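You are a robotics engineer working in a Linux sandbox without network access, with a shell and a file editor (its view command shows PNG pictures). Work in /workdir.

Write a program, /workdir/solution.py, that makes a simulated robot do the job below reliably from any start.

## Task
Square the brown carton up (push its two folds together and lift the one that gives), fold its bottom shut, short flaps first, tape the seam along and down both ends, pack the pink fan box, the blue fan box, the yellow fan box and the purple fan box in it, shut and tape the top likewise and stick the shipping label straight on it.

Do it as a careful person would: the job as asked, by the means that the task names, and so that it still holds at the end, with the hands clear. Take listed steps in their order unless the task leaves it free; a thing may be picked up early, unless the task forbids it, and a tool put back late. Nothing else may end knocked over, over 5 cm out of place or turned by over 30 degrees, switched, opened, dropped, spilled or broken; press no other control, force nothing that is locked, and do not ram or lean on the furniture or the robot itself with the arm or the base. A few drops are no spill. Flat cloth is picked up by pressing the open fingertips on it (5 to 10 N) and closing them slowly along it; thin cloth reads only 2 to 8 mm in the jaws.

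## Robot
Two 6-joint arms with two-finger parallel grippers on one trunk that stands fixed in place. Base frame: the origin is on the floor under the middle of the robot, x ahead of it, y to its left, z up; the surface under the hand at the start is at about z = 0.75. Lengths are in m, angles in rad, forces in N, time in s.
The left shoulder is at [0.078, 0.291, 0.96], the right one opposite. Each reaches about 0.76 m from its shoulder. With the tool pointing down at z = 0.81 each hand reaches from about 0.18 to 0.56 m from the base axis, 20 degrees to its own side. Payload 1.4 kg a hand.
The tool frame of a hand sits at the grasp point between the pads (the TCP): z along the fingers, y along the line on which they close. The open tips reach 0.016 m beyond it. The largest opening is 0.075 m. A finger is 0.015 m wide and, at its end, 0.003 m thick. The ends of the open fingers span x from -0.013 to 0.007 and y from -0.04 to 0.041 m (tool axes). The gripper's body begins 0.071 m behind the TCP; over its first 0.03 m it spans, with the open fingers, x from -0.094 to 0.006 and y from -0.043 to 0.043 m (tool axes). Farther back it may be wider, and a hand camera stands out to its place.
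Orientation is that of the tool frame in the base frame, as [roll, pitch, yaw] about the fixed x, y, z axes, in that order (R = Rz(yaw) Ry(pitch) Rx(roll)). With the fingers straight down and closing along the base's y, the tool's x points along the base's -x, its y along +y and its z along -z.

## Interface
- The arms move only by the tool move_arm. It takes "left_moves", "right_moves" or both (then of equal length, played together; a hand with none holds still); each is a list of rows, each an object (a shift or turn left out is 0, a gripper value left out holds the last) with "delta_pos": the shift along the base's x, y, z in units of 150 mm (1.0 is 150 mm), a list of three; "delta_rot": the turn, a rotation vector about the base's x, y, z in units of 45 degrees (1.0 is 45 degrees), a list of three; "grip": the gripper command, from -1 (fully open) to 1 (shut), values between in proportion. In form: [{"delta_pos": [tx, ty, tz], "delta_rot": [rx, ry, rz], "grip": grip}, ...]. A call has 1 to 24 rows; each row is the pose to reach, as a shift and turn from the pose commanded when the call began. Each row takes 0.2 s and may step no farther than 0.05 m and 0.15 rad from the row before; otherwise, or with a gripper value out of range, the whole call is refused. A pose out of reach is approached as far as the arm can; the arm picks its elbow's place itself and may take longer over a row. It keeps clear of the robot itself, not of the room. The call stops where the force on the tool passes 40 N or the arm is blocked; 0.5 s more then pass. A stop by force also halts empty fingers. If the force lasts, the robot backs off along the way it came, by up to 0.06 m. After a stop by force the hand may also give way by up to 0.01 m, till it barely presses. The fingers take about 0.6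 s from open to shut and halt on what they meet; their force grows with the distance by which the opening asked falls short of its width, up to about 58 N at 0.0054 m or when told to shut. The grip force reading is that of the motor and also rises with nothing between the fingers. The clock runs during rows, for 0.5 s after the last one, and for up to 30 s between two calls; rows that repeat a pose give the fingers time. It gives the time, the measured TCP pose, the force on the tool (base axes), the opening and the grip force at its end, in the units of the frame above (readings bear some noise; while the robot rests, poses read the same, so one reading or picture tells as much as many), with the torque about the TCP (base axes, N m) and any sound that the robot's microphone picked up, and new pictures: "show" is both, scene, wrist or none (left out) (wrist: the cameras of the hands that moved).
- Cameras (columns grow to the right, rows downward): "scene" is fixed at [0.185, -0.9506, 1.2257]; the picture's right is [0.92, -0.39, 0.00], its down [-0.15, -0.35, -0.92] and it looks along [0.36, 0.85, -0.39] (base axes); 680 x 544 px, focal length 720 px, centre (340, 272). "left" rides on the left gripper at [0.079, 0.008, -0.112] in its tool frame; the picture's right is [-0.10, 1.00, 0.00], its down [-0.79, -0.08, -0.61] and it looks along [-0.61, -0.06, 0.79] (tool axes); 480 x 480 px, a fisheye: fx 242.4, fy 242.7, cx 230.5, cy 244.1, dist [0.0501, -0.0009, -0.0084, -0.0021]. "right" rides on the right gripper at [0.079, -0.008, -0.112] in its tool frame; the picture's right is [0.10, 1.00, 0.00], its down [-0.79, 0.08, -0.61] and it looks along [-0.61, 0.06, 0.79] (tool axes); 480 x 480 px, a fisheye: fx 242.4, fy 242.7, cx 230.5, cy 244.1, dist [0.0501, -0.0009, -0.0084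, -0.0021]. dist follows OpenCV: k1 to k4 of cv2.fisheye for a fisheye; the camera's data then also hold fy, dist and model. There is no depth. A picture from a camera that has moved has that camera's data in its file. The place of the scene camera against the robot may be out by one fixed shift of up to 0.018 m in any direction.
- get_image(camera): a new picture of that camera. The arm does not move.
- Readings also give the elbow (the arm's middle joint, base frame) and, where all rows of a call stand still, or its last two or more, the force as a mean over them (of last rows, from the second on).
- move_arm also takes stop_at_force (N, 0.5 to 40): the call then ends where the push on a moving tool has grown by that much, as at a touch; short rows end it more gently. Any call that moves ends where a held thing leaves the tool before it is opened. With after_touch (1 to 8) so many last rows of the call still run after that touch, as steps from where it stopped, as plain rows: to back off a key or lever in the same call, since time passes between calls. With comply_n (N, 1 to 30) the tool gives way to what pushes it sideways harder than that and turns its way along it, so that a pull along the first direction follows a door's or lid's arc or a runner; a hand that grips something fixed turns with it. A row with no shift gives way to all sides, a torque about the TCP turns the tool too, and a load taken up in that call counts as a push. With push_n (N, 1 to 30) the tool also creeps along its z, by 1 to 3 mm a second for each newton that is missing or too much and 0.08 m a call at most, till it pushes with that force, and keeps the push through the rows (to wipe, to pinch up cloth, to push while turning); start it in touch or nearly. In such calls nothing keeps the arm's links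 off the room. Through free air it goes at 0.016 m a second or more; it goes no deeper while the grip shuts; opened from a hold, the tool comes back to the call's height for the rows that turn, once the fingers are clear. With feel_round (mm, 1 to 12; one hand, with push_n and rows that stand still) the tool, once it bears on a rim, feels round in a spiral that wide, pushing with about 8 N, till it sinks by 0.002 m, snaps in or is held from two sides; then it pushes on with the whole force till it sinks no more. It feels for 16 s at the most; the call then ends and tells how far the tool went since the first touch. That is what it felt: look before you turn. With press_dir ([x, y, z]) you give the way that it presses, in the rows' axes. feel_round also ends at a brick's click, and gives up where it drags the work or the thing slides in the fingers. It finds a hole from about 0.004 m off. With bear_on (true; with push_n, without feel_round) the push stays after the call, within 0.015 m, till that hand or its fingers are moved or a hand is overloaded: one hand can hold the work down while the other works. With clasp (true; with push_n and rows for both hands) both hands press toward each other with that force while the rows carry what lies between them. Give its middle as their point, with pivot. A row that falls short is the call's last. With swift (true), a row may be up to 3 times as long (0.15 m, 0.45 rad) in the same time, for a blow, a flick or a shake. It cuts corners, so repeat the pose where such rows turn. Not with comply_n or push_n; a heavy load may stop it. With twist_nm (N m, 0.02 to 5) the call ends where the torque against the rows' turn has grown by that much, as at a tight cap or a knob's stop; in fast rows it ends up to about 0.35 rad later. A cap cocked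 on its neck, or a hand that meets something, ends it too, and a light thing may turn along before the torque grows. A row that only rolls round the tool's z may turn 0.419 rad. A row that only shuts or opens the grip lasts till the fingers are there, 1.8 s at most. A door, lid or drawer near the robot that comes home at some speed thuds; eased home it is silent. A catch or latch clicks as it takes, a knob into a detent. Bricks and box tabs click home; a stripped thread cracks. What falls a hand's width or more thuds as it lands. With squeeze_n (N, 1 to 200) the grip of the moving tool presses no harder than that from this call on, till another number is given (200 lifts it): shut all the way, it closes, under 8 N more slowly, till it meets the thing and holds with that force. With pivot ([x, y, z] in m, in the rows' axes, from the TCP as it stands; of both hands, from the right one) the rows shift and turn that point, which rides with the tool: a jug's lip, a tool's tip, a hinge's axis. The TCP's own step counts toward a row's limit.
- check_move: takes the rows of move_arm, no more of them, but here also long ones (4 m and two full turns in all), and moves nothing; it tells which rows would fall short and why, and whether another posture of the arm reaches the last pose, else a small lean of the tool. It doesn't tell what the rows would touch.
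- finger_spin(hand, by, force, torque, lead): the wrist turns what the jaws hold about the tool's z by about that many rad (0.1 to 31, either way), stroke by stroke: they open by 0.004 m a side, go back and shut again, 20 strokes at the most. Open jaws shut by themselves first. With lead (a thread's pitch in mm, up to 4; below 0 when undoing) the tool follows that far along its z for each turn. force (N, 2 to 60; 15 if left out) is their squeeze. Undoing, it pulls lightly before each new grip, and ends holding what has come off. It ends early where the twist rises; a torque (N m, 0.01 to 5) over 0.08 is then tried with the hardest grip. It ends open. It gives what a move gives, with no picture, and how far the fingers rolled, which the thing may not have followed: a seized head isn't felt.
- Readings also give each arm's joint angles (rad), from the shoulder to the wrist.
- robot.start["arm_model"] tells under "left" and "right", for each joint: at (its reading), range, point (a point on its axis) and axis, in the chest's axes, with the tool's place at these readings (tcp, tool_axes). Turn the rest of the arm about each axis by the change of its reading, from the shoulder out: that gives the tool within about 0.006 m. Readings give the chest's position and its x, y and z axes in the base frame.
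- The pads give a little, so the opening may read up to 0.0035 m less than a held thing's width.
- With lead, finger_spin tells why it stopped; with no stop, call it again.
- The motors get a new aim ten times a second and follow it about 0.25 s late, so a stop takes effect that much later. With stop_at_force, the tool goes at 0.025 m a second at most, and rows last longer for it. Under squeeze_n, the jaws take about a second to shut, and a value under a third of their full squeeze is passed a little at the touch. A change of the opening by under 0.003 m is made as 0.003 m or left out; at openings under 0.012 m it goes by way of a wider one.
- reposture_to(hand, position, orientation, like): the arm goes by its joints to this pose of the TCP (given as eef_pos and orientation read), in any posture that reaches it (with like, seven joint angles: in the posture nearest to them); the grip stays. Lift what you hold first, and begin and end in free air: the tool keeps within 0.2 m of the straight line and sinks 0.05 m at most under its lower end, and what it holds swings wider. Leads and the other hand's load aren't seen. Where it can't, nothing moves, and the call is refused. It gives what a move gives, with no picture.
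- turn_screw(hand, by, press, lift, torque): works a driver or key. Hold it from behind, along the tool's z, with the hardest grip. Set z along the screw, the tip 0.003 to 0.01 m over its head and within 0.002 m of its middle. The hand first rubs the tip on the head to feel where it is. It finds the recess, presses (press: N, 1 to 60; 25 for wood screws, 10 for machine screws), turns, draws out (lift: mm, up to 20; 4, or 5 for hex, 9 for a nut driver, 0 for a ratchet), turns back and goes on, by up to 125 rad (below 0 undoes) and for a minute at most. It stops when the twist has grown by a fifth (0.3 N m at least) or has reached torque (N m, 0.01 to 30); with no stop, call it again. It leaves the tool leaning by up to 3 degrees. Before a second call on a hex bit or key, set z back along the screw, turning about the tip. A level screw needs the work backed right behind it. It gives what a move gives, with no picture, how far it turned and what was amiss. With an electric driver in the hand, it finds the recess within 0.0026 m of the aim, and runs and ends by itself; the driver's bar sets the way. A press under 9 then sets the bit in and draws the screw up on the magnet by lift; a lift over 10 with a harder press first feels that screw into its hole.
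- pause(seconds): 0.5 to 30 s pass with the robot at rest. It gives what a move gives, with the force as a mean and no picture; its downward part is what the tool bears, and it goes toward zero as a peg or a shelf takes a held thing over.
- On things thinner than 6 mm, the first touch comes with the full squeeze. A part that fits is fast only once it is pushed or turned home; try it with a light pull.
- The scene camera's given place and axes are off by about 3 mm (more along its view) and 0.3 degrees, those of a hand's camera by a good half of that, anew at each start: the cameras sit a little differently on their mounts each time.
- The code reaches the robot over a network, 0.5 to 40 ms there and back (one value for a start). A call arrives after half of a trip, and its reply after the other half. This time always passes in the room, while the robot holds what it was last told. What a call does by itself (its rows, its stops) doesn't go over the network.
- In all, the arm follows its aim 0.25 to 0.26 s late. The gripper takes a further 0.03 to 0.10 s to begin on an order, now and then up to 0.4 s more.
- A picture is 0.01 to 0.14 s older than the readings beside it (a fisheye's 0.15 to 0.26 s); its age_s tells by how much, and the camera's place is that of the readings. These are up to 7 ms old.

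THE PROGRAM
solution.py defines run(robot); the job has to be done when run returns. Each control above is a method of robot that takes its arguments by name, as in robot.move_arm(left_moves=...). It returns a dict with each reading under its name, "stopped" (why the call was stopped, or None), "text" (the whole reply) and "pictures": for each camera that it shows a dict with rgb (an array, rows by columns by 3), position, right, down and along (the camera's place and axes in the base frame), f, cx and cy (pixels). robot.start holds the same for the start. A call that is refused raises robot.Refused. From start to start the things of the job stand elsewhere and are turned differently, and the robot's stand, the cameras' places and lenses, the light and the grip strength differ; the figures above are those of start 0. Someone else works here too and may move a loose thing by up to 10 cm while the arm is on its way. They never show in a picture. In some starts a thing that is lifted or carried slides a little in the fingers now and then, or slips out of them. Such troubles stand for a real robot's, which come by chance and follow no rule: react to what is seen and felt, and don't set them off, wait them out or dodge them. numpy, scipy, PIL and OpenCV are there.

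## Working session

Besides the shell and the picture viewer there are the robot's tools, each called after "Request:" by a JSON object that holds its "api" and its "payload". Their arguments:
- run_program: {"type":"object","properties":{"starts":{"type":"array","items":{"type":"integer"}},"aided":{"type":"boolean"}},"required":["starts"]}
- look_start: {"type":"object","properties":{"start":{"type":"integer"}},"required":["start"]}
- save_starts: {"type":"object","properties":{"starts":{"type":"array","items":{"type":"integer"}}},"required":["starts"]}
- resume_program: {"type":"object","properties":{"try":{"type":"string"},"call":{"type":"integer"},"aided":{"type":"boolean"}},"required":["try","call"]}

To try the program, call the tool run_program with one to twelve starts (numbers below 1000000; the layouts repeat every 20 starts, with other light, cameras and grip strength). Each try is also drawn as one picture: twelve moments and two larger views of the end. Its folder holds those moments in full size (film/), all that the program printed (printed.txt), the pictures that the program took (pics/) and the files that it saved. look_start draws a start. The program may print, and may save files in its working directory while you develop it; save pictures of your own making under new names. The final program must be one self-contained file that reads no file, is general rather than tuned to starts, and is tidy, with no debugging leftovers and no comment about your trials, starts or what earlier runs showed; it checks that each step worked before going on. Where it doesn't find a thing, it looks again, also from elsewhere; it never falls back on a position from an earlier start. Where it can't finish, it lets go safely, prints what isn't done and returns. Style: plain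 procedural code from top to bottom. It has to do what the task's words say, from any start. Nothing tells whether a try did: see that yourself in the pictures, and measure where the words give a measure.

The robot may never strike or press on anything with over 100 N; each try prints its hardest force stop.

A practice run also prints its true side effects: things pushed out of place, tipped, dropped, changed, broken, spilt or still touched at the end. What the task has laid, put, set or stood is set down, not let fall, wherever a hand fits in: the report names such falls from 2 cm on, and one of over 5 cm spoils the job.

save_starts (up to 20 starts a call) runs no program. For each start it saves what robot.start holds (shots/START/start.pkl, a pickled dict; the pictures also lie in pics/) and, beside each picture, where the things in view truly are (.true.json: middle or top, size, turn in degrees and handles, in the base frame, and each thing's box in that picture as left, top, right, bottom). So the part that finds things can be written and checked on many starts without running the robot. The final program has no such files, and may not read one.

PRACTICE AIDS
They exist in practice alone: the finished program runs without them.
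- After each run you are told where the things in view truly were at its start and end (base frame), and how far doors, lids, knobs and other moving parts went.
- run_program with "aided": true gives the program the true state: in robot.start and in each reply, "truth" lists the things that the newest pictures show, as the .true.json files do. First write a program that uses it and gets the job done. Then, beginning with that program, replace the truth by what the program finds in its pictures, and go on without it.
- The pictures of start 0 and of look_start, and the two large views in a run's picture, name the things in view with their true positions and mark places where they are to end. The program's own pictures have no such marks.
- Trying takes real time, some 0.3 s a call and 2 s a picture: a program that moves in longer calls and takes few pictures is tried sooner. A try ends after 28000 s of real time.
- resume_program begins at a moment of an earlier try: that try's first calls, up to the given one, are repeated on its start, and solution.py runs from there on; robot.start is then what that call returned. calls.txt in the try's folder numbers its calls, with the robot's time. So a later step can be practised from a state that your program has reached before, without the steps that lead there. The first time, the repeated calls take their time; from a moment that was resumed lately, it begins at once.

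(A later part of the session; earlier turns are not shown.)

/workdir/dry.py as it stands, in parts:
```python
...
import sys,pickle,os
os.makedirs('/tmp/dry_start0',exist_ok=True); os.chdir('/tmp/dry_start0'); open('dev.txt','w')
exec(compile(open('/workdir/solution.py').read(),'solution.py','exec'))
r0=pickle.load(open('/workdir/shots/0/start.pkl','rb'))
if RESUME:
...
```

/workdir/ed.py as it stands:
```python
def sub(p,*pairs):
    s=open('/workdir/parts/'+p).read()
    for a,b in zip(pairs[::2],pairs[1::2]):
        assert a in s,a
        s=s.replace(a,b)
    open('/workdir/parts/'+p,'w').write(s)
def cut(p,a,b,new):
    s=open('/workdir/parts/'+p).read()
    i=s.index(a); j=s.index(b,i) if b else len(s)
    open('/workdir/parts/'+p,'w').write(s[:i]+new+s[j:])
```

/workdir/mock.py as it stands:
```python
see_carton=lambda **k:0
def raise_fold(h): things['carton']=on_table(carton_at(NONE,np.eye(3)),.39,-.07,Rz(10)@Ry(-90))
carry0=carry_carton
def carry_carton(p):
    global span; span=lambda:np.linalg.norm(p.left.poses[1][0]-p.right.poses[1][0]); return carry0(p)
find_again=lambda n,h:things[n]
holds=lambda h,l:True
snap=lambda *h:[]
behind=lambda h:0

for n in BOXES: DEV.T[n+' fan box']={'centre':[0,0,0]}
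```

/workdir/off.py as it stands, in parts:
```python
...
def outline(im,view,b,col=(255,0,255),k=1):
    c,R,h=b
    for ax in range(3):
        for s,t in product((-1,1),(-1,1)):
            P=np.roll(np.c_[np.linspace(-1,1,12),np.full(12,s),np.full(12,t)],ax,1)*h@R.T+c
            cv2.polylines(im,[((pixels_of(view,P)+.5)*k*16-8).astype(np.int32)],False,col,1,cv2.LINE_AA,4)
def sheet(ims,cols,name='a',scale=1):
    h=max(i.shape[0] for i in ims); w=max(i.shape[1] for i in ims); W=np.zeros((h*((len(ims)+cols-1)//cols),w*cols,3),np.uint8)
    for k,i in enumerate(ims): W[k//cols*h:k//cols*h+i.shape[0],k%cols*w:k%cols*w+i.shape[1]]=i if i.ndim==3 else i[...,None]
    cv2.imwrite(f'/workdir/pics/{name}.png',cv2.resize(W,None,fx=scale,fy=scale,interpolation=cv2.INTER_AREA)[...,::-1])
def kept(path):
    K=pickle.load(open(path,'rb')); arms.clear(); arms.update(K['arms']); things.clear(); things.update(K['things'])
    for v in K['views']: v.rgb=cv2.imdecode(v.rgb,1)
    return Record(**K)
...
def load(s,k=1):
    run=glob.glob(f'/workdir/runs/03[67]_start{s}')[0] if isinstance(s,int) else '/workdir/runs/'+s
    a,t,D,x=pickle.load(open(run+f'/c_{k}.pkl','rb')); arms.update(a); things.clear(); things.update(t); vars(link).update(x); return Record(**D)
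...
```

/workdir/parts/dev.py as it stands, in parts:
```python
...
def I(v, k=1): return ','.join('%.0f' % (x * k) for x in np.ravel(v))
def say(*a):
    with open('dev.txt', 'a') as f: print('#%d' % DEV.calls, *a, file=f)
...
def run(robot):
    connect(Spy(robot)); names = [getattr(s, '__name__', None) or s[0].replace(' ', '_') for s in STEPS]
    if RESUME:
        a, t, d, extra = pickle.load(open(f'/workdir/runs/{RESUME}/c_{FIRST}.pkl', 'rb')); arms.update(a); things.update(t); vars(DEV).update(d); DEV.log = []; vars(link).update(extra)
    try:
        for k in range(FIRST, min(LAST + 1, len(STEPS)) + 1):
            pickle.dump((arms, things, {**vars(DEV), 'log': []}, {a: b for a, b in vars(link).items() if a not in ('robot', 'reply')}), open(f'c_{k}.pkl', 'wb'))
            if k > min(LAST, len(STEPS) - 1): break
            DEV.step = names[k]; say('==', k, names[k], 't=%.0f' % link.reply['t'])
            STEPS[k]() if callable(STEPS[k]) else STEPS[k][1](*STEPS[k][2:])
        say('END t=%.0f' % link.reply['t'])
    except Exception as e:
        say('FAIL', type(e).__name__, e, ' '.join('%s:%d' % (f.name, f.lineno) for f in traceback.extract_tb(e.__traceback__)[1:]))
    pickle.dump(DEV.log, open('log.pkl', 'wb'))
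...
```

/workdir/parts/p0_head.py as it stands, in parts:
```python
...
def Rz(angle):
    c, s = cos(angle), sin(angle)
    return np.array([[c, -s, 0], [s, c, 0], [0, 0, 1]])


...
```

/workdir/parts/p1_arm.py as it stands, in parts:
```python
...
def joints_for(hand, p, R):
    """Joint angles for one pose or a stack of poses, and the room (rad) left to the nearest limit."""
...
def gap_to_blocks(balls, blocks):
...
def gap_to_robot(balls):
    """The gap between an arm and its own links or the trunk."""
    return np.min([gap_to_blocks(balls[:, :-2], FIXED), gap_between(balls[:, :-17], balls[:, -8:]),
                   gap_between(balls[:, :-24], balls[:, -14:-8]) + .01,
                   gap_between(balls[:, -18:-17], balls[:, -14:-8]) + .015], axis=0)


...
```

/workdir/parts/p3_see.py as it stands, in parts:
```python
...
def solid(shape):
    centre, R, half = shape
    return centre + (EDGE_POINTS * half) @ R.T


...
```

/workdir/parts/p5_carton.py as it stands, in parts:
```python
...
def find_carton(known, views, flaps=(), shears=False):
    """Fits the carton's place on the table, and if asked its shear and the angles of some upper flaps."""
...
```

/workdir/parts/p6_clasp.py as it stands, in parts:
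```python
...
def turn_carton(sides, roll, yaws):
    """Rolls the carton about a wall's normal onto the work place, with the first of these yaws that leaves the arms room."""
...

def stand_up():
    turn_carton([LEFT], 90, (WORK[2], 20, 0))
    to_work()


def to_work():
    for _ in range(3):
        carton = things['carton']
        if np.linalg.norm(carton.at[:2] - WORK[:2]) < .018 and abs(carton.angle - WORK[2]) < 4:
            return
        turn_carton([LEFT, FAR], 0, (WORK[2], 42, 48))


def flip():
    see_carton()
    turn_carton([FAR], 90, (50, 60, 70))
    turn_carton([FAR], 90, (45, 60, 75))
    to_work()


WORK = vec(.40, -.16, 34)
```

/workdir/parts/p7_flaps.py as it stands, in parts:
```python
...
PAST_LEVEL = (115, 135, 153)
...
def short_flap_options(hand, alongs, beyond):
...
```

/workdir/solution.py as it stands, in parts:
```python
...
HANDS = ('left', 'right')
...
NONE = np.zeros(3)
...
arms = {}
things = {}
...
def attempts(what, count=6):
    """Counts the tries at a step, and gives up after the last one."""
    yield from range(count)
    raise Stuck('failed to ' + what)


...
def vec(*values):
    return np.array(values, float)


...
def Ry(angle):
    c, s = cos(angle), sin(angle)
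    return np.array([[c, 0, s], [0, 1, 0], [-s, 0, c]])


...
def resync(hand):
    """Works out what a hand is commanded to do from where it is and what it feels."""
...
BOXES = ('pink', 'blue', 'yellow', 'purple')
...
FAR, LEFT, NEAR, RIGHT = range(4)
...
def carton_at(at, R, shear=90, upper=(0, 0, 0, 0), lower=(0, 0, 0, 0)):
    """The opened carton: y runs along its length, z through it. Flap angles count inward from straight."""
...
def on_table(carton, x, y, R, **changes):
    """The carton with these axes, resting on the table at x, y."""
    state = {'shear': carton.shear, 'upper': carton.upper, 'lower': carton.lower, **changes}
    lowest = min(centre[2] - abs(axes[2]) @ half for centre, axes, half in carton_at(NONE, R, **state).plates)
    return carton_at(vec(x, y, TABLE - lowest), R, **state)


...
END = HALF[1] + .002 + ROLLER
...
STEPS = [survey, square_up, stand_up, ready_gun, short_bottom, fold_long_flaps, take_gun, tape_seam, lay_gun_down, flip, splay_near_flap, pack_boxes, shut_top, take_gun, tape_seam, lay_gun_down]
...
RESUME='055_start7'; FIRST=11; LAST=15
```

```bash
cd /workdir && grep -n "pick\|again" runs/055_start7/dev.txt | head -4; python3 - <<'E'
import pickle
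for run in ('055_start7','056_start7'):
  L=pickle.load(open(f'runs/{run}/log.pkl','rb'))
  for r in L:
    if 294<r['call']<310 and 'left_eef_pos' in r:
        f=[t['now'] for t in r.get('truth',[]) if 'front top' in t['name']]
        print(r['call'],r['left_eef_pos'],r['left_force'],r['right_eef_pos'],r['right_force'],f)
E
```

```text
69:#302 again pink 1 0.81 -0,1,1
70:#307 pick pink 3,-0,-0 -1,0,-0 26
74:#322 again pink 1 0.81 4,3,-3
75:#325 pick pink 0,1,1 -1,-1,-0 32
295 [0.3561, 0.0904, 1.0029] [0.5, -1.5, 0.1] [0.3536, -0.1902, 0.975] [1.5, 1.2, 0.6] [-48.5]
296 [0.3561, 0.0904, 1.0029] [0.5, -0.1, 0.2] [0.3537, -0.1904, 0.9748] [0.7, -0.1, 0.6] [-48.5]
297 [0.356, 0.0904, 1.0028] [0.5, -0.4, 0.4] [0.2718, -0.4508, 0.9944] [-0.3, 1.2, 0.2] [-48.5]
298 [0.3819, 0.1533, 0.8537] [-3.1, 1.7, 0.5] [0.2718, -0.4507, 0.9943] [-0.2, 0.5, 0.4] [-48.5]
299 [0.3818, 0.1521, 0.8542] [-0.2, 0.8, 0.3] [0.2718, -0.4507, 0.9943] [-0.2, 0.1, 0.0] [-48.5]
300 [0.3821, 0.1537, 0.8536] [-2.8, 0.8, 0.3] [0.2718, -0.4507, 0.9943] [0.6, 0.4, -0.1] [-48.5]
301 [0.382, 0.153, 0.854] [-0.3, 0.2, -0.5] [0.2718, -0.4508, 0.9943] [0.0, 0.0, -0.7] [-48.5]
302 [0.382, 0.153, 0.854] [0.3, -0.4, -0.2] [0.2717, -0.4508, 0.9943] [0.2, -0.2, 0.0] [-48.5]
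303 [0.3807, 0.1541, 0.8518] [0.9, -0.3, 0.3] [0.2717, -0.4508, 0.9943] [-0.5, 0.0, -0.3] [-48.5]
304 [0.3808, 0.1534, 0.7864] [-0.4, 0.0, 0.5] [0.2717, -0.4508, 0.9942] [0.8, 0.2, -0.2] [-48.5]
305 [0.3808, 0.1531, 0.784] [0.4, 1.0, -0.3] [0.2717, -0.4508, 0.9942] [-0.4, -0.1, 0.2] [-48.5]
306 [0.3808, 0.1535, 0.7836] [-0.3, 0.2, 0.6] [0.2717, -0.4508, 0.9942] [-0.4, 0.5, 0.1] [-48.5]
307 [0.3809, 0.1534, 0.7836] [-0.6, 0.0, -0.4] [0.2717, -0.4508, 0.9942] [0.4, 0.4, 0.2] [-48.5]
308 [0.3797, 0.1542, 0.7818] [-0.2, -0.2, 0.9] [0.2717, -0.4508, 0.9942] [0.0, -0.5, 0.2] [-48.5]
309 [0.3793, 0.1546, 0.8475] [-0.2, 0.9, -2.5] [0.2717, -0.4508, 0.9942] [-0.3, 0.5, 0.1] [-48.5]
297 [0.3641, 0.101, 0.9983] [1.2, -0.3, 0.6] [0.2638, -0.458, 0.9938] [0.2, 0.7, -1.2] [-21.4]
298 [0.3861, 0.1633, 0.8435] [0.9, 0.2, 0.3] [0.2639, -0.4579, 0.9937] [-0.1, 1.1, 0.2] [-21.4]
299 [0.3835, 0.1576, 0.8434] [-0.4, -0.3, 0.3] [0.2639, -0.4579, 0.9937] [0.2, 0.2, -0.5] [-21.4]
300 [0.3836, 0.1576, 0.8445] [0.1, 0.2, -0.7] [0.2639, -0.4579, 0.9937] [-0.2, 0.7, -0.1] [-21.4]
301 [0.3827, 0.1582, 0.8444] [1.2, -0.4, -0.3] [0.2639, -0.4579, 0.9937] [0.1, 0.5, 0.3] [-21.4]
302 [0.3827, 0.1582, 0.8443] [-0.7, -0.2, -0.7] [0.2639, -0.4579, 0.9937] [0.5, -1.2, 0.3] [-21.4]
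303 [0.3829, 0.1581, 0.8447] [1.1, -0.8, -0.6] [0.2639, -0.4579, 0.9937] [0.2, -0.1, 0.0] [-21.4]
304 [0.3841, 0.1571, 0.7798] [-1.4, 0.7, 0.3] [0.2639, -0.4579, 0.9937] [-0.6, -0.5, -0.6] [-21.4]
305 [0.3835, 0.1562, 0.7778] [-0.5, 0.0, 1.1] [0.2639, -0.4579, 0.9937] [-0.5, 0.5, 0.7] [-21.4]
306 [0.3842, 0.1562, 0.776] [0.6, -0.5, 0.0] [0.2639, -0.4579, 0.9937] [0.7, 0.5, 0.2] [-21.4]
307 [0.3842, 0.1562, 0.7761] [-0.4, -0.1, 1.0] [0.2639, -0.4579, 0.9937] [-0.3, -0.7, -0.5] [-21.4]
308 [0.3841, 0.1562, 0.776] [0.3, 0.9, 0.1] [0.2639, -0.4579, 0.9937] [0.3, -0.5, -0.4] [-21.4]
309 [0.383, 0.1573, 0.8402] [-0.6, -1.0, -1.4] [0.2638, -0.458, 0.9937] [-0.6, 0.6, -0.2] [-21.4]
```

```bash
cd /workdir && python3 - <<'E'
from ed import *
cut('p6_clasp.py','def stand_up','def to_work','''def stand_up():
    for _ in attempts('stand the carton up'):
        if things['carton'].R[2, 2] > .9:
            return to_work()
        turn_carton([LEFT], 90, (WORK[2], 20, 0))


''')
cut('p6_clasp.py','def flip','WORK = ','''def flip():
    see_carton()
    for _ in attempts('turn the carton over', 8):
        if things['carton'].lower[FAR] > 45:
            return to_work()
        turn_carton([FAR], 90, (50, 60, 70, 40))


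''')
sub('dev.py',"DEV.log = []; vars(link).update(extra)\n","""DEV.log = []; vars(link).update(extra)
        for h in HANDS:
            if behind(h) > .007: say('REPLAY OFF', h, I(behind(h), 1000)); arms[h].goal[2].any() or resync(h)
""")
s=open('dry.py').read()
s=s.replace("os.makedirs('/tmp/dry_start0',exist_ok=True); os.chdir('/tmp/dry_start0')","import tempfile,glob,shutil; D=tempfile.mkdtemp('_start0'); os.chdir(D)").replace("open('/workdir/solution.py')","open(os.environ.get('SOL','/workdir/solution.py'))").replace("r0=pickle","if len(sys.argv)>2: RESUME=glob.glob('/workdir/runs/03[67]_start'+sys.argv[2])[0].split('/')[-1]; FIRST=1\nr0=pickle",1)+"shutil.rmtree(D)\n"
open('dry.py','w').write(s)
E
./mk.py 15; cp solution.py /tmp/sol_a.py
cat > scan.sh <<'E'
#!/bin/bash
export SOL=/tmp/sol_a.py OMP_NUM_THREADS=1 OPENBLAS_NUM_THREADS=1
for cx in .34 .37 .40 .43 .46; do
echo $1 $cx $(python3 dry.py "$(cat mock.py)
WORK=vec($cx,-.16,34+($cx-.4)*150)
def nobox():
    for n in BOXES: del things[n]
    f=things['carton']; things['carton']=on_table(carton_at(NONE,np.eye(3)),*(f.at+f.R@[0,.086,0])[:2],f.R@Ry(-90))
STEPS[1]=nobox; STEPS[11]=lambda:0" $1 | grep "FAIL\|END" | sed 's/FAIL Stuck there is no//; s/:[0-9]*//g; s/best_of//'| cut -c1-100); done
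E
chmod +x scan.sh; (seq 0 19 | xargs -P2 -n1 ./scan.sh > /tmp/scan.txt 2>&1 &) ; python3 - <<'E'
from off import *
for s in range(20):
    load(s); t=things; c,R,h=t['leaflet'].blocks[0]; foot=c+R@[-.1,0,-.153]
    print(s,'edge',I([t['table'].near,t['table'].left],100),'flat',I(t['carton'].place*[100,100,1]),'gun',I(t['gun'].place*[100,100,1]),'label',I(t['label'].place*[100,100,1]),'leaf',I(foot[:2],100))
E
```

```text
0 edge 18,26 flat 31,-16,0 gun 31,-49,6 label 67,-38,-30 leaf 63,-6
1 edge 16,31 flat 32,-13,0 gun 27,-51,11 label 58,-33,0 leaf 61,-0
2 edge 19,32 flat 32,-15,8 gun 42,-52,19 label 59,-28,7 leaf 67,4
3 edge 16,36 flat 31,-11,9 gun 24,-41,3 label 54,-25,-1 leaf 59,4
4 edge 28,36 flat 42,-7,-0 gun 41,-41,14 label 77,-29,-27 leaf 76,3
5 edge 29,21 flat 40,-22,8 gun 48,-66,36 label 80,-40,-20 leaf 76,-5
6 edge 16,31 flat 32,-16,5 gun 30,-50,18 label 62,-33,6 leaf 57,4
7 edge 24,32 flat 39,-14,9 gun 47,-48,-13 label 70,-30,4 leaf 72,0
8 edge 25,37 flat 38,-9,12 gun 39,-49,1 label 75,-29,-32 leaf 73,7
9 edge 19,31 flat 37,-16,22 gun 30,-48,-0 label 68,-32,-28 leaf 65,1
10 edge 26,36 flat 43,-11,-6 gun 40,-45,-2 label 74,-31,-29 leaf 73,4
11 edge 23,43 flat 44,-5,33 gun 38,-44,24 label 73,-21,16 leaf 71,9
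12 edge 16,26 flat 32,-17,4 gun 28,-59,24 label 60,-40,7 leaf 61,-5
13 edge 19,21 flat 32,-24,-11 gun 31,-55,-2 label 64,-42,-4 leaf 65,-8
14 edge 29,36 flat 48,-11,6 gun 42,-46,10 label 73,-29,-1 leaf 76,4
15 edge 28,42 flat 47,-3,0 gun 42,-41,9 label 72,-23,0 leaf 76,9
16 edge 16,31 flat 37,-11,-5 gun 23,-48,12 label 60,-37,25 leaf 56,-4
17 edge 24,26 flat 43,-23,8 gun 36,-60,23 label 71,-41,-26 leaf 70,-5
18 edge 29,36 flat 49,-14,-8 gun 46,-52,27 label 75,-23,-9 leaf 77,11
19 edge 16,26 flat 32,-18,-0 gun 27,-56,11 label 58,-38,0 leaf 61,-5
```

Request:
{"api": "run_program", "payload": {"starts": [7,27], "aided": true}}

```text
start 7: the program ran to its end; ended at 1050 s after 536 calls; force stops 0; side effects: ec carton left top is still touched; ec carton back top is still touched; picture: runs/057_start7/film.png
truly, at the start (base frame, m): brown carton middle [0.376, -0.057, 0.752], turned -81.0 degrees; pink fan box middle [0.393, 0.149, 0.77], turned 171.0 degrees; brown carton inside top [0.332, -0.064, 0.838], turned -81.0 degrees; blue fan box middle [0.352, 0.269, 0.77], turned 172.0 degrees; yellow fan box middle [0.578, 0.168, 0.77], turned -1.0 degrees; purple fan box middle [0.614, -0.007, 0.77], turned -91.0 degrees; shipping label middle [0.702, -0.299, 0.825], turned -86.0 degrees; brown carton front bottom flap middle [0.283, -0.071, 0.752], turned to 0.0 degrees (shut 90.0, open 0.0); brown carton left bottom flap middle [0.281, -0.036, 0.759], turned to 0.0 degrees (shut 90.0, open 0.0); brown carton left wall middle [0.37, -0.022, 0.759], turned to 2.0 degrees (shut 90.0, open 0.0); brown carton back bottom flap middle [0.309, -0.239, 0.762], turned to 0.0 degrees (shut 90.0, open 0.0); brown carton back wall middle [0.402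, -0.225, 0.762], turned to 178.0 degrees (shut 90.0, open 0.0); brown carton left top flap middle [0.459, -0.009, 0.759], turned to 0.0 degrees (shut 90.0, open 0.0); brown carton front top flap middle [0.468, -0.043, 0.752], turned to 0.0 degrees (shut 90.0, open 0.0); brown carton right bottom flap middle [0.318, -0.273, 0.755], turned to -0.0 degrees (shut 90.0, open 0.0); brown carton right wall middle [0.407, -0.26, 0.755], turned to 2.0 degrees (shut 90.0, open 0.0)
truly, at the end (base frame, m): brown carton middle [0.323, -0.268, 0.802], turned 139.0 degrees; blue fan box middle [0.383, -0.217, 0.775], turned 55.0 degrees; yellow fan box middle [0.333, -0.181, 0.777], turned -125.0 degrees; purple fan box middle [0.39, -0.226, 0.816], turned -126.0 degrees; shipping label middle [0.702, -0.299, 0.825], turned -86.0 degrees; brown carton left top flap middle [0.436, -0.254, 0.844], turned to 96.8 degrees (shut 90.0, open 0.0); brown carton back top flap middle [0.432, -0.133, 0.896], turned to 0.6 degrees (shut 90.0, open 0.0); brown carton left wall middle [0.469, -0.28, 0.802], turned to 87.8 degrees (shut 90.0, open 0.0); brown carton left bottom flap middle [0.436, -0.253, 0.755], turned to 89.7 degrees (shut 90.0, open 0.0); brown carton back wall middle [0.432, -0.133, 0.802], turned to 92.2 degrees (shut 90.0, open 0.0); brown carton right top flap middle [0.318, -0.147, 0.86], turned to 75.8 degrees (shut 90.0, open 0.0); brown carton front bottom flap middle [0.351, -0.236, 0.752], turned to 90.0 degrees (shut 90.0, open 0.0); brown carton front top flap middle [0.301, -0.293, 0.882], turned to -48.7 degrees (shut 90.0, open 0.0); brown carton right wall middle [0.285, -0.12, 0.802], turned to 87.8 degrees (shut 90.0, open 0.0); brown carton right bottom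 flap middle [0.319, -0.148, 0.755], turned to 89.7 degrees (shut 90.0, open 0.0); red tape gun middle [0.439, -0.459, 0.779], turned 40.0 degrees
truly, parts that move: brown carton front bottom flap turns from 90 (shut) to 0 (open) degrees: 0 at the start, 0 to 90.3 on the way, 90 at the end; brown carton left bottom flap turns from 90 (shut) to 0 (open) degrees: 0 at the start, 0 to 150.6 on the way, 89.7 at the end; brown carton left wall turns from 90 (shut) to 0 (open) degrees: 2 at the start, 2 to 134.1 on the way, 87.8 at the end; brown carton back bottom flap turns from 90 (shut) to 0 (open) degrees: 0 at the start, -1.9 to 90.5 on the way, 90 at the end; brown carton back wall turns from 90 (shut) to 0 (open) degrees: 178 at the start, 45.9 to 178 on the way, 92.2 at the end; brown carton left top flap turns from 90 (shut) to 0 (open) degrees: 0 at the start, 0 to 97.3 on the way, 96.8 at the end; brown carton front top flap turns from 90 (shut) to 0 (open) degrees: 0 at the start, -98.2 to 0.6 on the way, -48.7 at the end; brown carton right bottom flap turns from 90 (shut) to 0 (open) degrees: -0 at the start, -0 to 163.4 on the way, 89.7 at the end

start 27: the program ran to its end; ended at 264 s after 125 calls; force stops 0; side effects: ec carton left bottom is still touched; ec carton right bottom is still touched; ec carton back bottom is still touched; picture: runs/057_start27/film.png
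truly, at the start (base frame, m): brown carton middle [0.376, -0.057, 0.752], turned -81.0 degrees; pink fan box middle [0.393, 0.149, 0.77], turned 171.0 degrees; brown carton inside top [0.332, -0.064, 0.838], turned -81.0 degrees; blue fan box middle [0.352, 0.269, 0.77], turned 172.0 degrees; yellow fan box middle [0.578, 0.168, 0.77], turned -1.0 degrees; purple fan box middle [0.614, -0.007, 0.77], turned -91.0 degrees; shipping label middle [0.702, -0.299, 0.825], turned -86.0 degrees; brown carton right bottom flap middle [0.318, -0.273, 0.755], turned to -0.0 degrees (shut 90.0, open 0.0); brown carton back bottom flap middle [0.309, -0.239, 0.762], turned to 0.0 degrees (shut 90.0, open 0.0); brown carton right wall middle [0.407, -0.26, 0.755], turned to 2.0 degrees (shut 90.0, open 0.0); brown carton back wall middle [0.402, -0.225, 0.762], turned to 178.0 degrees (shut 90.0, open 0.0); small pink plug middle [0.325, -0.714, 0.754], turned 0.0 degrees; small black plug middle [0.369, -0.714, 0.754], turned 0.0 degrees; small white plug middle [0.413, -0.714, 0.754], turned 0.0 degrees; red tape gun middle [0.558, -0.481, 0.779], turned -12.0 degrees; brown carton right top flap middle [0.496, -0.246, 0.755], turned to -0.0 degrees (shut 90.0, open 0.0)
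truly, at the end (base frame, m): brown carton middle [0.332, -0.201, 0.889], turned -58.0 degrees; pink fan box middle [0.394, 0.151, 0.77], turned 173.0 degrees; brown carton inside top [0.407, -0.157, 0.934], turned -58.0 degrees; blue fan box middle [0.352, 0.269, 0.77], turned 172.0 degrees; purple fan box middle [0.614, -0.007, 0.77], turned -91.0 degrees; shipping label middle [0.702, -0.299, 0.825], turned -86.0 degrees; brown carton right bottom flap middle [0.451, -0.226, 0.929], turned to 95.8 degrees (shut 90.0, open 0.0); brown carton left bottom flap middle [0.355, -0.074, 0.901], turned to 149.7 degrees (shut 90.0, open 0.0); brown carton left wall middle [0.345, -0.055, 0.892], turned to 87.7 degrees (shut 90.0, open 0.0); brown carton right wall middle [0.472, -0.262, 0.886], turned to 87.7 degrees (shut 90.0, open 0.0); brown carton left top flap middle [0.343, -0.054, 0.802], turned to 1.2 degrees (shut 90.0, open 0.0); brown carton back bottom flap middle [0.488, -0.116, 0.982], turned to -4.5 degrees (shut 90.0, open 0.0); brown carton back wall middle [0.484, -0.116, 0.888], turned to 92.3 degrees (shut 90.0, open 0.0); brown carton front bottom flap middle [0.333, -0.203, 0.983], turned to -1.4 degrees (shut 90.0, open 0.0); brown carton right top flap middle [0.47, -0.261, 0.796], turned to -0.0 degrees (shut 90.0, open 0.0); brown carton front top flap middle [0.33, -0.2, 0.796], turned to -1.0 degrees (shut 90.0, open 0.0)
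truly, parts that move: brown carton right bottom flap turns from 90 (shut) to 0 (open) degrees: -0 at the start, -0 to 95.8 on the way, 95.8 at the end; brown carton back bottom flap turns from 90 (shut) to 0 (open) degrees: 0 at the start, -4.5 to 0 on the way, -4.5 at the end; brown carton right wall turns from 90 (shut) to 0 (open) degrees: 2 at the start, 2 to 134.9 on the way, 87.7 at the end; brown carton back wall turns from 90 (shut) to 0 (open) degrees: 178 at the start, 45.1 to 178 on the way, 92.3 at the end; brown carton right top flap turns from 90 (shut) to 0 (open) degrees: -0 at the start, -0 to -0 on the way, -0 at the end; brown carton left top flap turns from 90 (shut) to 0 (open) degrees: 0 at the start, 0 to 2.4 on the way, 1.2 at the end; brown carton left wall turns from 90 (shut) to 0 (open) degrees: 2 at the start, 2 to 134.9 on the way, 87.7 at the end; brown carton front top flap turns from 90 (shut) to 0 (open) degrees: 0 at the start, -1 to 0.5 on the way, -1 at the end
```

```bash
cd /workdir && cat > f.sh <<'E'
#!/bin/bash
# f.sh RUN PATTERN [ENDPATTERN]: condensed log
cat /workdir/runs/$1/dev.txt | grep -v "heard rip" | sed -E 's/bb9. fb9. lb9. //; s/ rb9.//; s/up18?[078]0? //; s/ lw8[78]//; s/ up[01] / /; s/ +/ /g' | if [ -z "$F" ]; then sed -E 's/ F [-0-9]+,[-0-9,]+ [-0-9]+,[-0-9,]+//'; else cat; fi | sed -n "/$2/,/${3:-ZZZZ}/p" | cut -c1-${W:-150}
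E
chmod +x f.sh; F=1 ./f.sh 057_start27 "== 4"; ./f.sh 057_start7 "== 11" "== 12"| grep -v "again\|pick\|down"; F=1 ./f.sh 057_start7 "== 12"; grep "STOP\|!!\|^#[0-9]* ==" runs/057_start7/dev.txt | cut -c1-100 | tr '\n' ';'
```

```text
#105 == 4 short_bottom t=240
#105 fold left (0.02, (28, 16), (8, -10), -115) 11
#106 fold right (-0.02, (10, 5), (25, 0), 115) 10
#110 0 100,100 d-2,4,-5 d-0,-2,1 C 394,-160,886 y31/0 lw93 F -2,2,-2 2,-0,0
#111 0 99,97 d-0,1,-5 d-2,1,-2 C 396,-163,886 y30/0 lb16 lw95 rb21 F -4,5,0 4,-4,0
#113 1 111,125 d-0,5,-5 d-1,-6,-0 C 396,-163,886 y30/0 lb30 lw95 rb30 F -5,7,1 5,-4,0
#114 0 119,129 d3,3,2 d-3,-2,1 C 396,-163,886 y30/0 lb43 lw95 rb46 F -1,2,6 1,-3,3
#115 0 125,138 d-1,2,2 d-2,-0,4 C 396,-163,886 y31/0 lb58 lw94 rb59 F -3,4,4 1,-3,4
#116 0 125,135 d-3,-3,1 d0,4,-1 C 397,-164,886 y31/0 lb77 lw92 rb77 F -3,4,4 -1,-1,4
#117 0 108,147 d0,-4,-7 d3,5,5 C 398,-164,886 y31/0 bb-4 lb103 lw92 rb86 F -1,2,3 -1,1,7
#121 3 80,200 d-1,3,-12 d17,2,15 C 402,-156,886 y31/0 bb-4 bt7 lb130 F 1,-2,1 -4,4,12
#125 3 80,200 d4,1,-5 d22,-7,27 C 408,-158,889 y32/1 up179 bb-4 bt9 lb150 F 3,-2,4 -6,6,13
#125 FAIL Stuck a flap does not give short_bottom:1521 fold_short_flaps:1476 fold:1459
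#293 == 11 pack_boxes t=611
#329 over d-0,-4,1 d2,0,-3 C 397,-162,802 y-147/0 old bb90 fb90 ft-49 lb90
#333 low d-0,-4,1 d3,-1,1 C 397,-162,802 y-147/0 old bb90 fb90 ft-49 lb90
#334 in d-0,-4,1 d8,-0,6 C 396,-160,802 y-147/0 old bb90 fb90 ft-49 lb90
#337 up -3,-52,-26 d-1,-4,1 d-2,1,-6 C 396,-160,802 y-147/0 old bb90 fb90 ft-49 lb90
#355 STOP stopped in row 7 (left hand): the held thing left the tool; the commanded pose is now the measured one
#393 over d-3,-3,1 d2,0,0 C 400,-156,802 y-150/0 bb90 fb90 ft-49 lb90
#397 low d-3,-3,1 d2,-0,-1 C 400,-156,802 y-150/0 bb90 fb90 ft-49 lb90
#398 !! the right fo the right forearm leant on something, up to 5 N
#398 in d-3,-3,1 d1,4,6 C 411,-170,802 y-152/0 bb90 fb90 ft-49 lb90
#401 up -3,-82,-26 -9,-21,-28 d-3,-3,1 d-8,0,-5 C 411,-170,802 y-152/0 old bb90 fb90 ft-49 lb90
#440 over d-3,-3,6 d2,-1,1 C 411,-170,802 y-152/0 old bb90 fb90 ft-49 lb90
#444 low d-3,-2,6 d1,-0,-0 C 411,-170,802 y-152/0 old bb90 fb90 ft-49 lb90
#445 !! the right fo the right forearm leant on something, up to 5 N
#445 in d-3,-2,6 d-1,9,7 C 411,-170,802 y-152/0 old bb90 fb90 ft-49 lb90
#448 up -3,-82,-26 -8,-29,-27 -9,33,-26 d-3,-2,6 d-7,4,-4 C 411,-170,802 y-152/0 old bb90 fb90 ft-49 lb90
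#455 drag purple 37 -70,39,0 8,-5,6
#492 over d-0,-4,4 d3,-0,-0 C 411,-170,802 y-152/0 old bb90 fb90 ft-49 lb90
#496 low d-0,-4,4 d1,-1,2 C 411,-170,802 y-152/0 old bb90 fb90 ft-49 lb90
#497 in d-0,-4,4 d3,-2,6 C 411,-170,802 y-152/0 old bb90 fb90 ft-49 lb90
#500 up -3,-82,-26 -9,-29,-27 -9,33,-26 -11,-41,13 d-0,-4,4 d2,-3,1 C 411,-170,802 y-152/0 old bb90 fb90 ft-49 lb90
#500 == 12 shut_top t=984
#500 == 12 shut_top t=984
#504 seen 414,-173,803 y27 s94 3,0,-48,0 0.86 C 411,-170,802 y-152/0 bb90 fb90 ft-49 lb90 F 1,0,0 1,0,1
#504 prop (15, 0, 90) 41
#504 fold left (0.04, (28, 16), (8, 0), -115) 27
#505 fold right (-0.04, (20, 5), (25, 10), 90) 32
#511 0 100,100 d1,3,-1 d0,1,-0 C 411,-170,802 y-152/0 bb90 fb90 ft-49 lb90 F -2,4,-0 1,-0,1
#512 0 100,97 d1,1,-2 d0,1,-1 C 411,-170,802 y-152/0 bb90 fb90 ft-49 lb90 lt17 rt18 F -3,5,-0 4,-4,1
#513 0 108,106 d2,4,-1 d1,-4,0 C 411,-170,802 y-152/0 bb90 fb90 ft-49 lb90 lt29 rt30 F -2,5,2 3,-4,3
#514 0 112,110 d-0,2,1 d2,-1,2 C 411,-170,802 y-152/0 bb90 fb90 ft-49 lb90 lt46 rt46 F -3,3,2 4,-3,4
#515 0 111,112 d-0,-1,0 d-0,3,2 C 411,-170,802 y-152/0 bb90 fb90 ft-49 lb90 lt61 rt62 F -3,4,2 0,-1,4
#516 0 118,110 d1,-5,4 d-0,7,1 C 411,-170,802 y-152/0 bb90 fb90 ft-49 lb90 lt77 rt74 F -0,0,4 0,-0,4
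#517 0 127,113 d1,-6,3 d-1,10,0 C 411,-170,802 y-152/0 bb90 fb90 ft-49 lb90 lt91 rt90 F 1,-2,4 -0,2,4
#518 prop d0,-6,3 d-3,11,-5 C 411,-170,802 y-152/0 bb90 fb90 ft-49 lb90 lt97 rt90 F -0,-1,4 -5,1,13
#519 0 100 d5,-7,-3 d-1,10,-5 C 411,-170,802 y-152/0 bb90 fb90 ft-49 lb90 lt97 rt117 F 4,-4,2 -2,4,13
#523 3 191 d2,-8,6 d-2,10,-5 C 411,-170,802 y-152/0 bb90 fb90 ft-49 lb90 lt97 rt126 F 4,-8,6 -3,7,14
#525 STOP stopped in row 1 (left hand): the arm was blocked (hand on something outside); the commanded pose is now the measured one
#526 STOP stopped in row 13 (left hand): the arm was blocked (hand on something outside); the commanded pose is now the measured one
#527 STOP stopped in row 10 (left hand): the arm was blocked (hand on something outside); the commanded pose is now the measured one
#527 3 200 d0,0,0 d0,0,0 C 410,-170,802 y-152/0 bb90 fb90 ft-49 lb90 lt89 rt110 F 1,-2,0 0,1,3
#529 out d-1,10,-5 d-1,-3,-4 C 410,-170,802 y-152/0 bb90 fb90 ft-49 lb90 lt92 rt83 F 2,-2,1 -2,-0,2
#529 fold left (0.02, (25, 8), (-55, -36), -90) 60
#535 0 100 d8,2,-6 d-1,-3,-4 C 410,-170,802 y-152/0 old bb90 fb90 ft-49 lb90 lt93 rt76 F 2,0,1 -2,-0,2
#536 0 80 d-36,13,-17 d41,-15,-6 C 412,-172,802 y-152/0 old bb90 fb90 ft-49 lb90 lt97 rt76 F 3,1,-0 -2,-1,3
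#536 FAIL Stuck a flap does not give shut_top:1547 fold:1459
#0 == 0 survey t=0;#47 == 1 square_up t=116;#72 == 2 stand_up t=176;#88 == 3 ready_gun t=214;#117 == 4 short_bottom t=253;#141 == 5 fold_long_flaps t=295;#165 == 6 take_gun t=330;#176 == 7 tape_seam t=354;#194 == 8 lay_gun_down t=401;#206 == 9 flip t=430;#270 == 10 splay_near_flap t=573;#293 == 11 pack_boxes t=611;#355 STOP stopped in row 7 (left hand): the held thing left the tool; the commanded pose is now the ;#398 !! the right fo the right forearm leant on something, up to 5 N;#445 !! the right fo the right forearm leant on something, up to 5 N;#500 == 12 shut_top t=984;#525 STOP stopped in row 1 (left hand): the arm was blocked (hand on something outside); the command;#526 STOP stopped in row 13 (left hand): the arm was blocked (hand on something outside); the comman;#527 STOP stopped in row 10 (left hand): the arm was blocked (hand on something outside); the comman;
```

```bash
cd /workdir && grep seen runs/057_start27/dev.txt | cut -c1-80; python3 - <<'E'
from off import *
load('054_start7',7)
c=things['carton']=on_table(carton_at(NONE,np.eye(3)),.4,-.16,Rz(34))
for h in HANDS:
  for al in (.04,.055):
    o=sorted(short_flap_options(h,(al,),PAST_LEVEL),key=lambda c:-c.room); seen=set()
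    for k in o[:12]:
        if k.balls is None or (k.hold[2][1],k.hold[3]) in seen: continue
        seen.add((k.hold[2][1],k.hold[3]))
        q,r=joints_for(h,np.array([p[0] for p in k.poses]),np.array([p[1] for p in k.poses])); B=k.balls; N,Fa=[c.plates[8]],[c.plates[4]]
        print(h,k.hold,I(k.room,1000),'joint',I(np.degrees(r.min())),r.argmin(),I(np.degrees(q[r.argmin()])),'far',I(gap_to_blocks(B,Fa).min(),1000),'cam',I(gap_to_blocks(B[:,-18:-17],N).min(),1000),'stick',I(gap_to_blocks(B[:,-21:-18],N).min(),1000),'fing',I(gap_to_blocks(B[:,:-21],N).min(),1000),'self',I(gap_to_robot(B).min(),1000))
E
sort -n /tmp/scan.txt | cut -c1-70 | head -0; wc -l /tmp/scan.txt
```

```text
#73 seen 388,-81,838 y10 s81 0,0,0,0 0.97 C 382,-80,837 y11/0 up90  lw81 F 0,0,-
#87 seen 408,-155,887 y36 s88 0,0,0,0 0.99 C 394,-160,886 y31/0 up180  lw93 F 0,
left (0.04, (28, 16), (8, 8), -115) 24 joint 18 7 -50,42,54,67,-10,-59 far 24 cam 24 stick 22 fing 36 self 84
left (0.04, (28, 16), (8, 0), -115) 18 joint 19 7 -53,40,55,67,-2,-62 far 33 cam 27 stick 14 fing 31 self 85
left (0.04, (28, 16), (8, 8), -90) 16 joint 25 8 -49,38,64,63,-10,-83 far 21 cam 8 stick 11 fing 36 self 87
left (0.04, (28, 16), (8, 16), -115) 13 joint 17 8 -47,46,52,69,-18,-56 far 13 cam 27 stick 37 fing 36 self 83
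left (0.055, (28, 16), (25, 16), -115) 22 joint 18 7 -49,44,54,67,-20,-57 far 24 cam 27 stick 26 fing 22 self 83
left (0.055, (28, 16), (25, 8), -115) 21 joint 19 7 -51,42,55,67,-12,-60 far 28 cam 30 stick 16 fing 21 self 84
left (0.055, (28, 16), (8, 16), -90) 19 joint 25 8 -48,40,64,63,-18,-82 far 25 cam 11 stick 16 fing 21 self 86
left (0.055, (28, 16), (8, 0), -115) 14 joint 19 7 -54,40,56,67,-2,-63 far 48 cam 37 stick 6 fing 16 self 85
right (-0.04, (10, 5), (25, 0), 115) 8 joint 8 0 -8,17,71,80,24,-62 far 34 cam 16 stick -0 fing 18 self 90
right (-0.04, (5, 0), (25, 0), 90) 7 joint 11 0 -8,16,71,77,20,-38 far 31 cam 19 stick -5 fing 20 self 90
right (-0.04, (5, 0), (25, -8), 115) 4 joint 4 8 16,33,71,84,-3,-43 far 10 cam 5 stick 11 fing 18 self 88
right (-0.04, (5, 0), (25, 10), 115) 1 joint 13 0 -6,13,76,75,19,-61 far 49 cam 33 stick -11 fing 14 self 94
right (-0.04, (5, 0), (25, 10), 90) 1 joint 11 0 -8,16,71,77,20,-38 far 46 cam 41 stick -11 fing 18 self 93
right (-0.04, (5, 0), (25, -8), 90) 1 joint 3 8 13,35,67,85,-3,-20 far 8 cam 6 stick 8 fing 20 self 87
right (-0.055, (5, 0), (25, 0), 115) 9 joint 13 0 -8,10,79,75,20,-63 far 44 cam 28 stick -1 fing 5 self 92
right (-0.055, (5, 0), (25, 0), 90) 8 joint 11 0 -10,14,74,77,20,-40 far 42 cam 34 stick -3 fing 7 self 91
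right (-0.055, (5, 0), (25, -8), 115) 8 joint 6 8 15,29,76,82,-3,-44 far 17 cam 14 stick 1 fing 6 self 89
right (-0.055, (5, 0), (25, 10), 90) 7 joint 11 0 -10,14,74,77,20,-40 far 61 cam 56 stick -3 fing 4 self 94
right (-0.055, (5, 0), (25, -8), 90) 6 joint 5 8 13,32,73,83,-3,-21 far 15 cam 18 stick 1 fing 8 self 88
right (-0.055, (10, 5), (25, 10), 115) 3 joint 8 0 -10,14,74,80,24,-64 far 64 cam 49 stick -3 fing -0 self 94
100 /tmp/scan.txt
```

```bash
cd /workdir && cat > sc.py <<'E'
from off import *
ims=[]
for p in sys.argv[1:]:
    K=kept(glob.glob('runs/'+p+'*carton.pkl')[0]); c,m=find_carton(things['carton'],K.views,*K.extra); k=things['carton']
    print('prior',I(k.at,1000),I([k.angle,k.shear]),'fit',I(c.at,1000),I([c.angle,c.shear]),I(c.upper),m)
    for v in K.views:
        im=v.rgb.copy()
        for b in c.plates: outline(im,v,b)
        ims.append(im)
sheet(ims,len(ims) if len(ims)<4 else 4,scale=1 if len(ims)<4 else .75)
E
rm -f pics/a.png; python3 sc.py 057_start27/k0087; sed -n '/^def climb/,/^def spot_from/p' parts/p3_see.py; grep -h seen runs/057_start7/dev.txt | cut -c1-80
```

```text
prior 400,-160,887 34,81 fit 408,-155,887 36,88 0,0,0,0 0.9900203
def climb(rate, start, steps, halvings=4):
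    """Pattern search, along ever new directions, for the values that rate best."""
    x, steps, chance = np.array(start, float), np.diag(steps)[np.array(steps) > 0], np.random.default_rng(0)
    best = rate(x)
    for _ in range(halvings + 1):
        changes, idle = steps, 0
        for _ in range(16):
            before = x
            for change in list(changes) + [None]:
                for trial in (x + change, x - change) if change is not None else (2 * x - before,):
                    score = rate(trial)
                    if score > best:
                        x, best = trial, score
                        break
            idle = idle + 1 if x is before else 0
            if idle == 2:
                break
            changes = np.linalg.qr(chance.normal(size=[len(steps)] * 2))[0] @ steps
        steps = steps / 2
    return x


def covered(views, images, bodies):
    return sum(cv2.sumElems(cv2.copyTo(image, silhouette(view, bodies)))[0] for view, image in zip(views, images))


def fit(model, starts, steps, views, images, spread=np.inf):
    """The values for which a model's outline best covers the evidence, and how well it does (up to 1)."""
    def rate(x):
        return covered(views, images, model(x)) - 20 * (((x - starts[0]) / spread) ** 2).sum()

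    x = climb(rate, max((climb(rate, start, steps, 0) for start in starts), key=rate), np.array(steps) / 2, 3)
    inside = np.concatenate([image[silhouette(view, model(x)) > 0] for view, image in zip(views, images)])
    return x, inside.sum() / (abs(inside).sum() + 100)


def spot_from_above(views, images, size, height, known):
#72 seen 390,-74,838 y10 s83 0,0,0,0 0.97 C 385,-75,838 y11/0 up90  lw82 F -0,-1
#88 seen 400,-159,887 y34 s90 0,0,0,0 0.99 C 392,-161,886 y32/0 up180  lw90 F 1,
#141 seen 395,-159,887 y31 s88 -1,90,1,90 0.97 C 392,-158,886 y31/0 up180  lb101
#210 seen 394,-160,887 y32 s88 90,90,90,90 0.93 C 390,-158,886 y33/0 up180  bb90
#226 seen 402,-158,877 y49 s88 90,90,90,90 0.95 C 424,-211,940 y32/43 up131 old 
#241 seen 382,-145,803 y-120 s87 90,90,90,90 0.97 C 376,-146,802 y-120/0 up0  bb
#254 seen 402,-158,803 y41 s92 0,0,0,0 0.97 C 397,-160,802 y-138/0 up0 old bb90 
#270 seen 400,-162,803 y33 s94 0,0,0,0 0.98 C 398,-161,802 y-147/0 up0  bb90 fb9
#293 seen 402,-160,803 y33 s94 2,0,-51,0 0.97 C 397,-162,802 y-147/0 up0  bb90 f
#504 seen 414,-173,803 y27 s94 3,0,-48,0 0.86 C 411,-170,802 y-152/0 up0  bb90 f
```

View /workdir/pics/a.png

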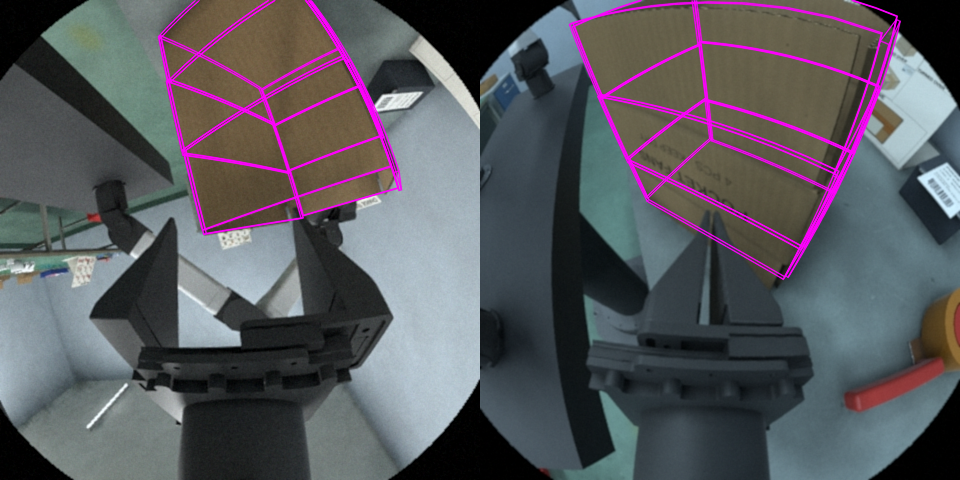

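```bash
cd /workdir && python3 - <<'E'
import re,collections
T=collections.defaultdict(list)
for l in open('/tmp/scan.txt'):
    s,cx,rest=l.split(' ',2); rest=re.sub(r'#\d+ ','',rest).strip()
    T[int(s)].append('ok' if 'END' in rest else rest.replace('room to ','').replace('the ','')[:26])
for s in sorted(T): print(s,' | '.join(T[s]))
E
```

```text
0 turn carton flip turn_cart | ok | ok | ok | fold short flaps short_bot
1 turn carton flip turn_cart | ok | ok | ok | fold short flaps short_bot
2 turn carton flip turn_cart | ok | ok | ok | fold short flaps short_bot
3 turn carton flip turn_cart | ok | ok | ok | fold short flaps short_bot
4 turn carton flip turn_cart | ok | ok | ok | fold short flaps short_bot
5 turn gun ready_gun parking | turn gun ready_gun parking | turn gun ready_gun parking | turn gun ready_gun parking | turn gun ready_gun parking
6 turn carton flip turn_cart | ok | ok | ok | fold short flaps short_bot
7 turn carton flip turn_cart | ok | ok | ok | fold short flaps short_bot
8 turn carton flip turn_cart | ok | ok | ok | fold short flaps short_bot
9 turn carton flip turn_cart | ok | ok | ok | fold short flaps short_bot
10 turn carton flip turn_cart | ok | ok | ok | fold short flaps short_bot
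11 turn carton flip turn_cart | FAIL Stuck left hand canno | FAIL Stuck left hand canno | ok | fold short flaps short_bot
12 turn carton flip turn_cart | ok | ok | ok | fold short flaps short_bot
13 turn carton flip turn_cart | ok | ok | ok | fold short flaps short_bot
14 turn carton flip turn_cart | ok | ok | ok | fold short flaps short_bot
15 turn carton flip turn_cart | ok | ok | ok | fold short flaps short_bot
16 turn carton flip turn_cart | ok | ok | ok | fold short flaps short_bot
17 turn carton flip turn_cart | ok | ok | ok | fold short flaps short_bot
18 turn carton flip turn_cart | ok | ok | ok | fold short flaps short_bot
19 turn carton flip turn_cart | ok | ok | ok | fold short flaps short_bot
```

```bash
cd /workdir && sed -n '1,9p;/^def solid/,/^def drum/p' parts/p3_see.py; python3 - <<'E'
from off import *
def gap(a,b): return min(gap_to_blocks(np.pad(np.vstack([solid(x) for x in p]),[(0,0),(0,1)]),q) for p,q in ((a,b),(b,a)))
C=[(.42,-.16,37),(.4,-.16,34),(.38,-.16,31),(.38,-.13,34),(.36,-.16,28),(.36,-.13,31),(.36,-.1,34),(.34,-.13,28)]
for s in (0,1,2,3,6,9,12,13,16,19):
    load(s); print(s,[I([gap(on_table(carton_at(NONE,np.eye(3)),x,y,Rz(a)).blocks,things[n].blocks) for n in ('label','leaflet')],1000) for x,y,a in C])
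E
```

```text
# ---------------------------------------------------------------- colours and outlines

TINTS = {'brown': (.26, -.31), 'orange': (.48, -.8), 'yellow': (.19, -.85), 'red': (1.06, -.09), 'pink': (.38, .09),
         'purple': (.4, .5), 'blue': (-.32, .28), 'floor': (-.14, -.09)}
CORNERS = np.array(list(product((-1, 1), repeat=3)), float)
EDGE_POINTS = np.array([p for p in product(np.linspace(-1, 1, 6), repeat=3) if (np.abs(p) == 1).sum() >= 2])
RIM_POINTS = np.array([Rx(angle) @ [0, 1, s] for angle in range(0, 360, 90) for s in np.arange(-1, 1, .4)])


def solid(shape):
    centre, R, half = shape
    return centre + (EDGE_POINTS * half) @ R.T


def plate(shape):
    """The rim of a block that is thin along its x."""
    centre, R, half = shape
    return centre + (RIM_POINTS * half) @ R.T


def drum(centre, R, radius, height):
0 ['129,64', '138,87', '150,110', '173,107', '165,133', '185,130', '209,127', '198,153']
1 ['41,46', '50,69', '57,91', '86,89', '67,114', '93,111', '122,109', '102,135']
2 ['6,109', '14,132', '29,156', '50,149', '40,180', '63,172', '86,169', '74,196']
3 ['-15,33', '-23,55', '-13,79', '-1,68', '2,103', '8,91', '33,89', '15,115']
6 ['60,4', '68,25', '79,47', '104,28', '91,70', '113,52', '140,50', '126,76']
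9 ['95,85', '112,108', '128,131', '143,128', '146,155', '160,151', '177,149', '177,174']
12 ['103,43', '114,65', '123,88', '150,86', '129,111', '159,109', '186,107', '165,132']
13 ['149,91', '159,114', '165,137', '195,133', '174,160', '202,156', '231,153', '210,180']
16 ['87,-13', '98,2', '107,24', '134,24', '113,46', '143,46', '170,47', '149,69']
19 ['80,48', '91,70', '100,93', '127,91', '106,116', '136,113', '163,111', '142,136']
```

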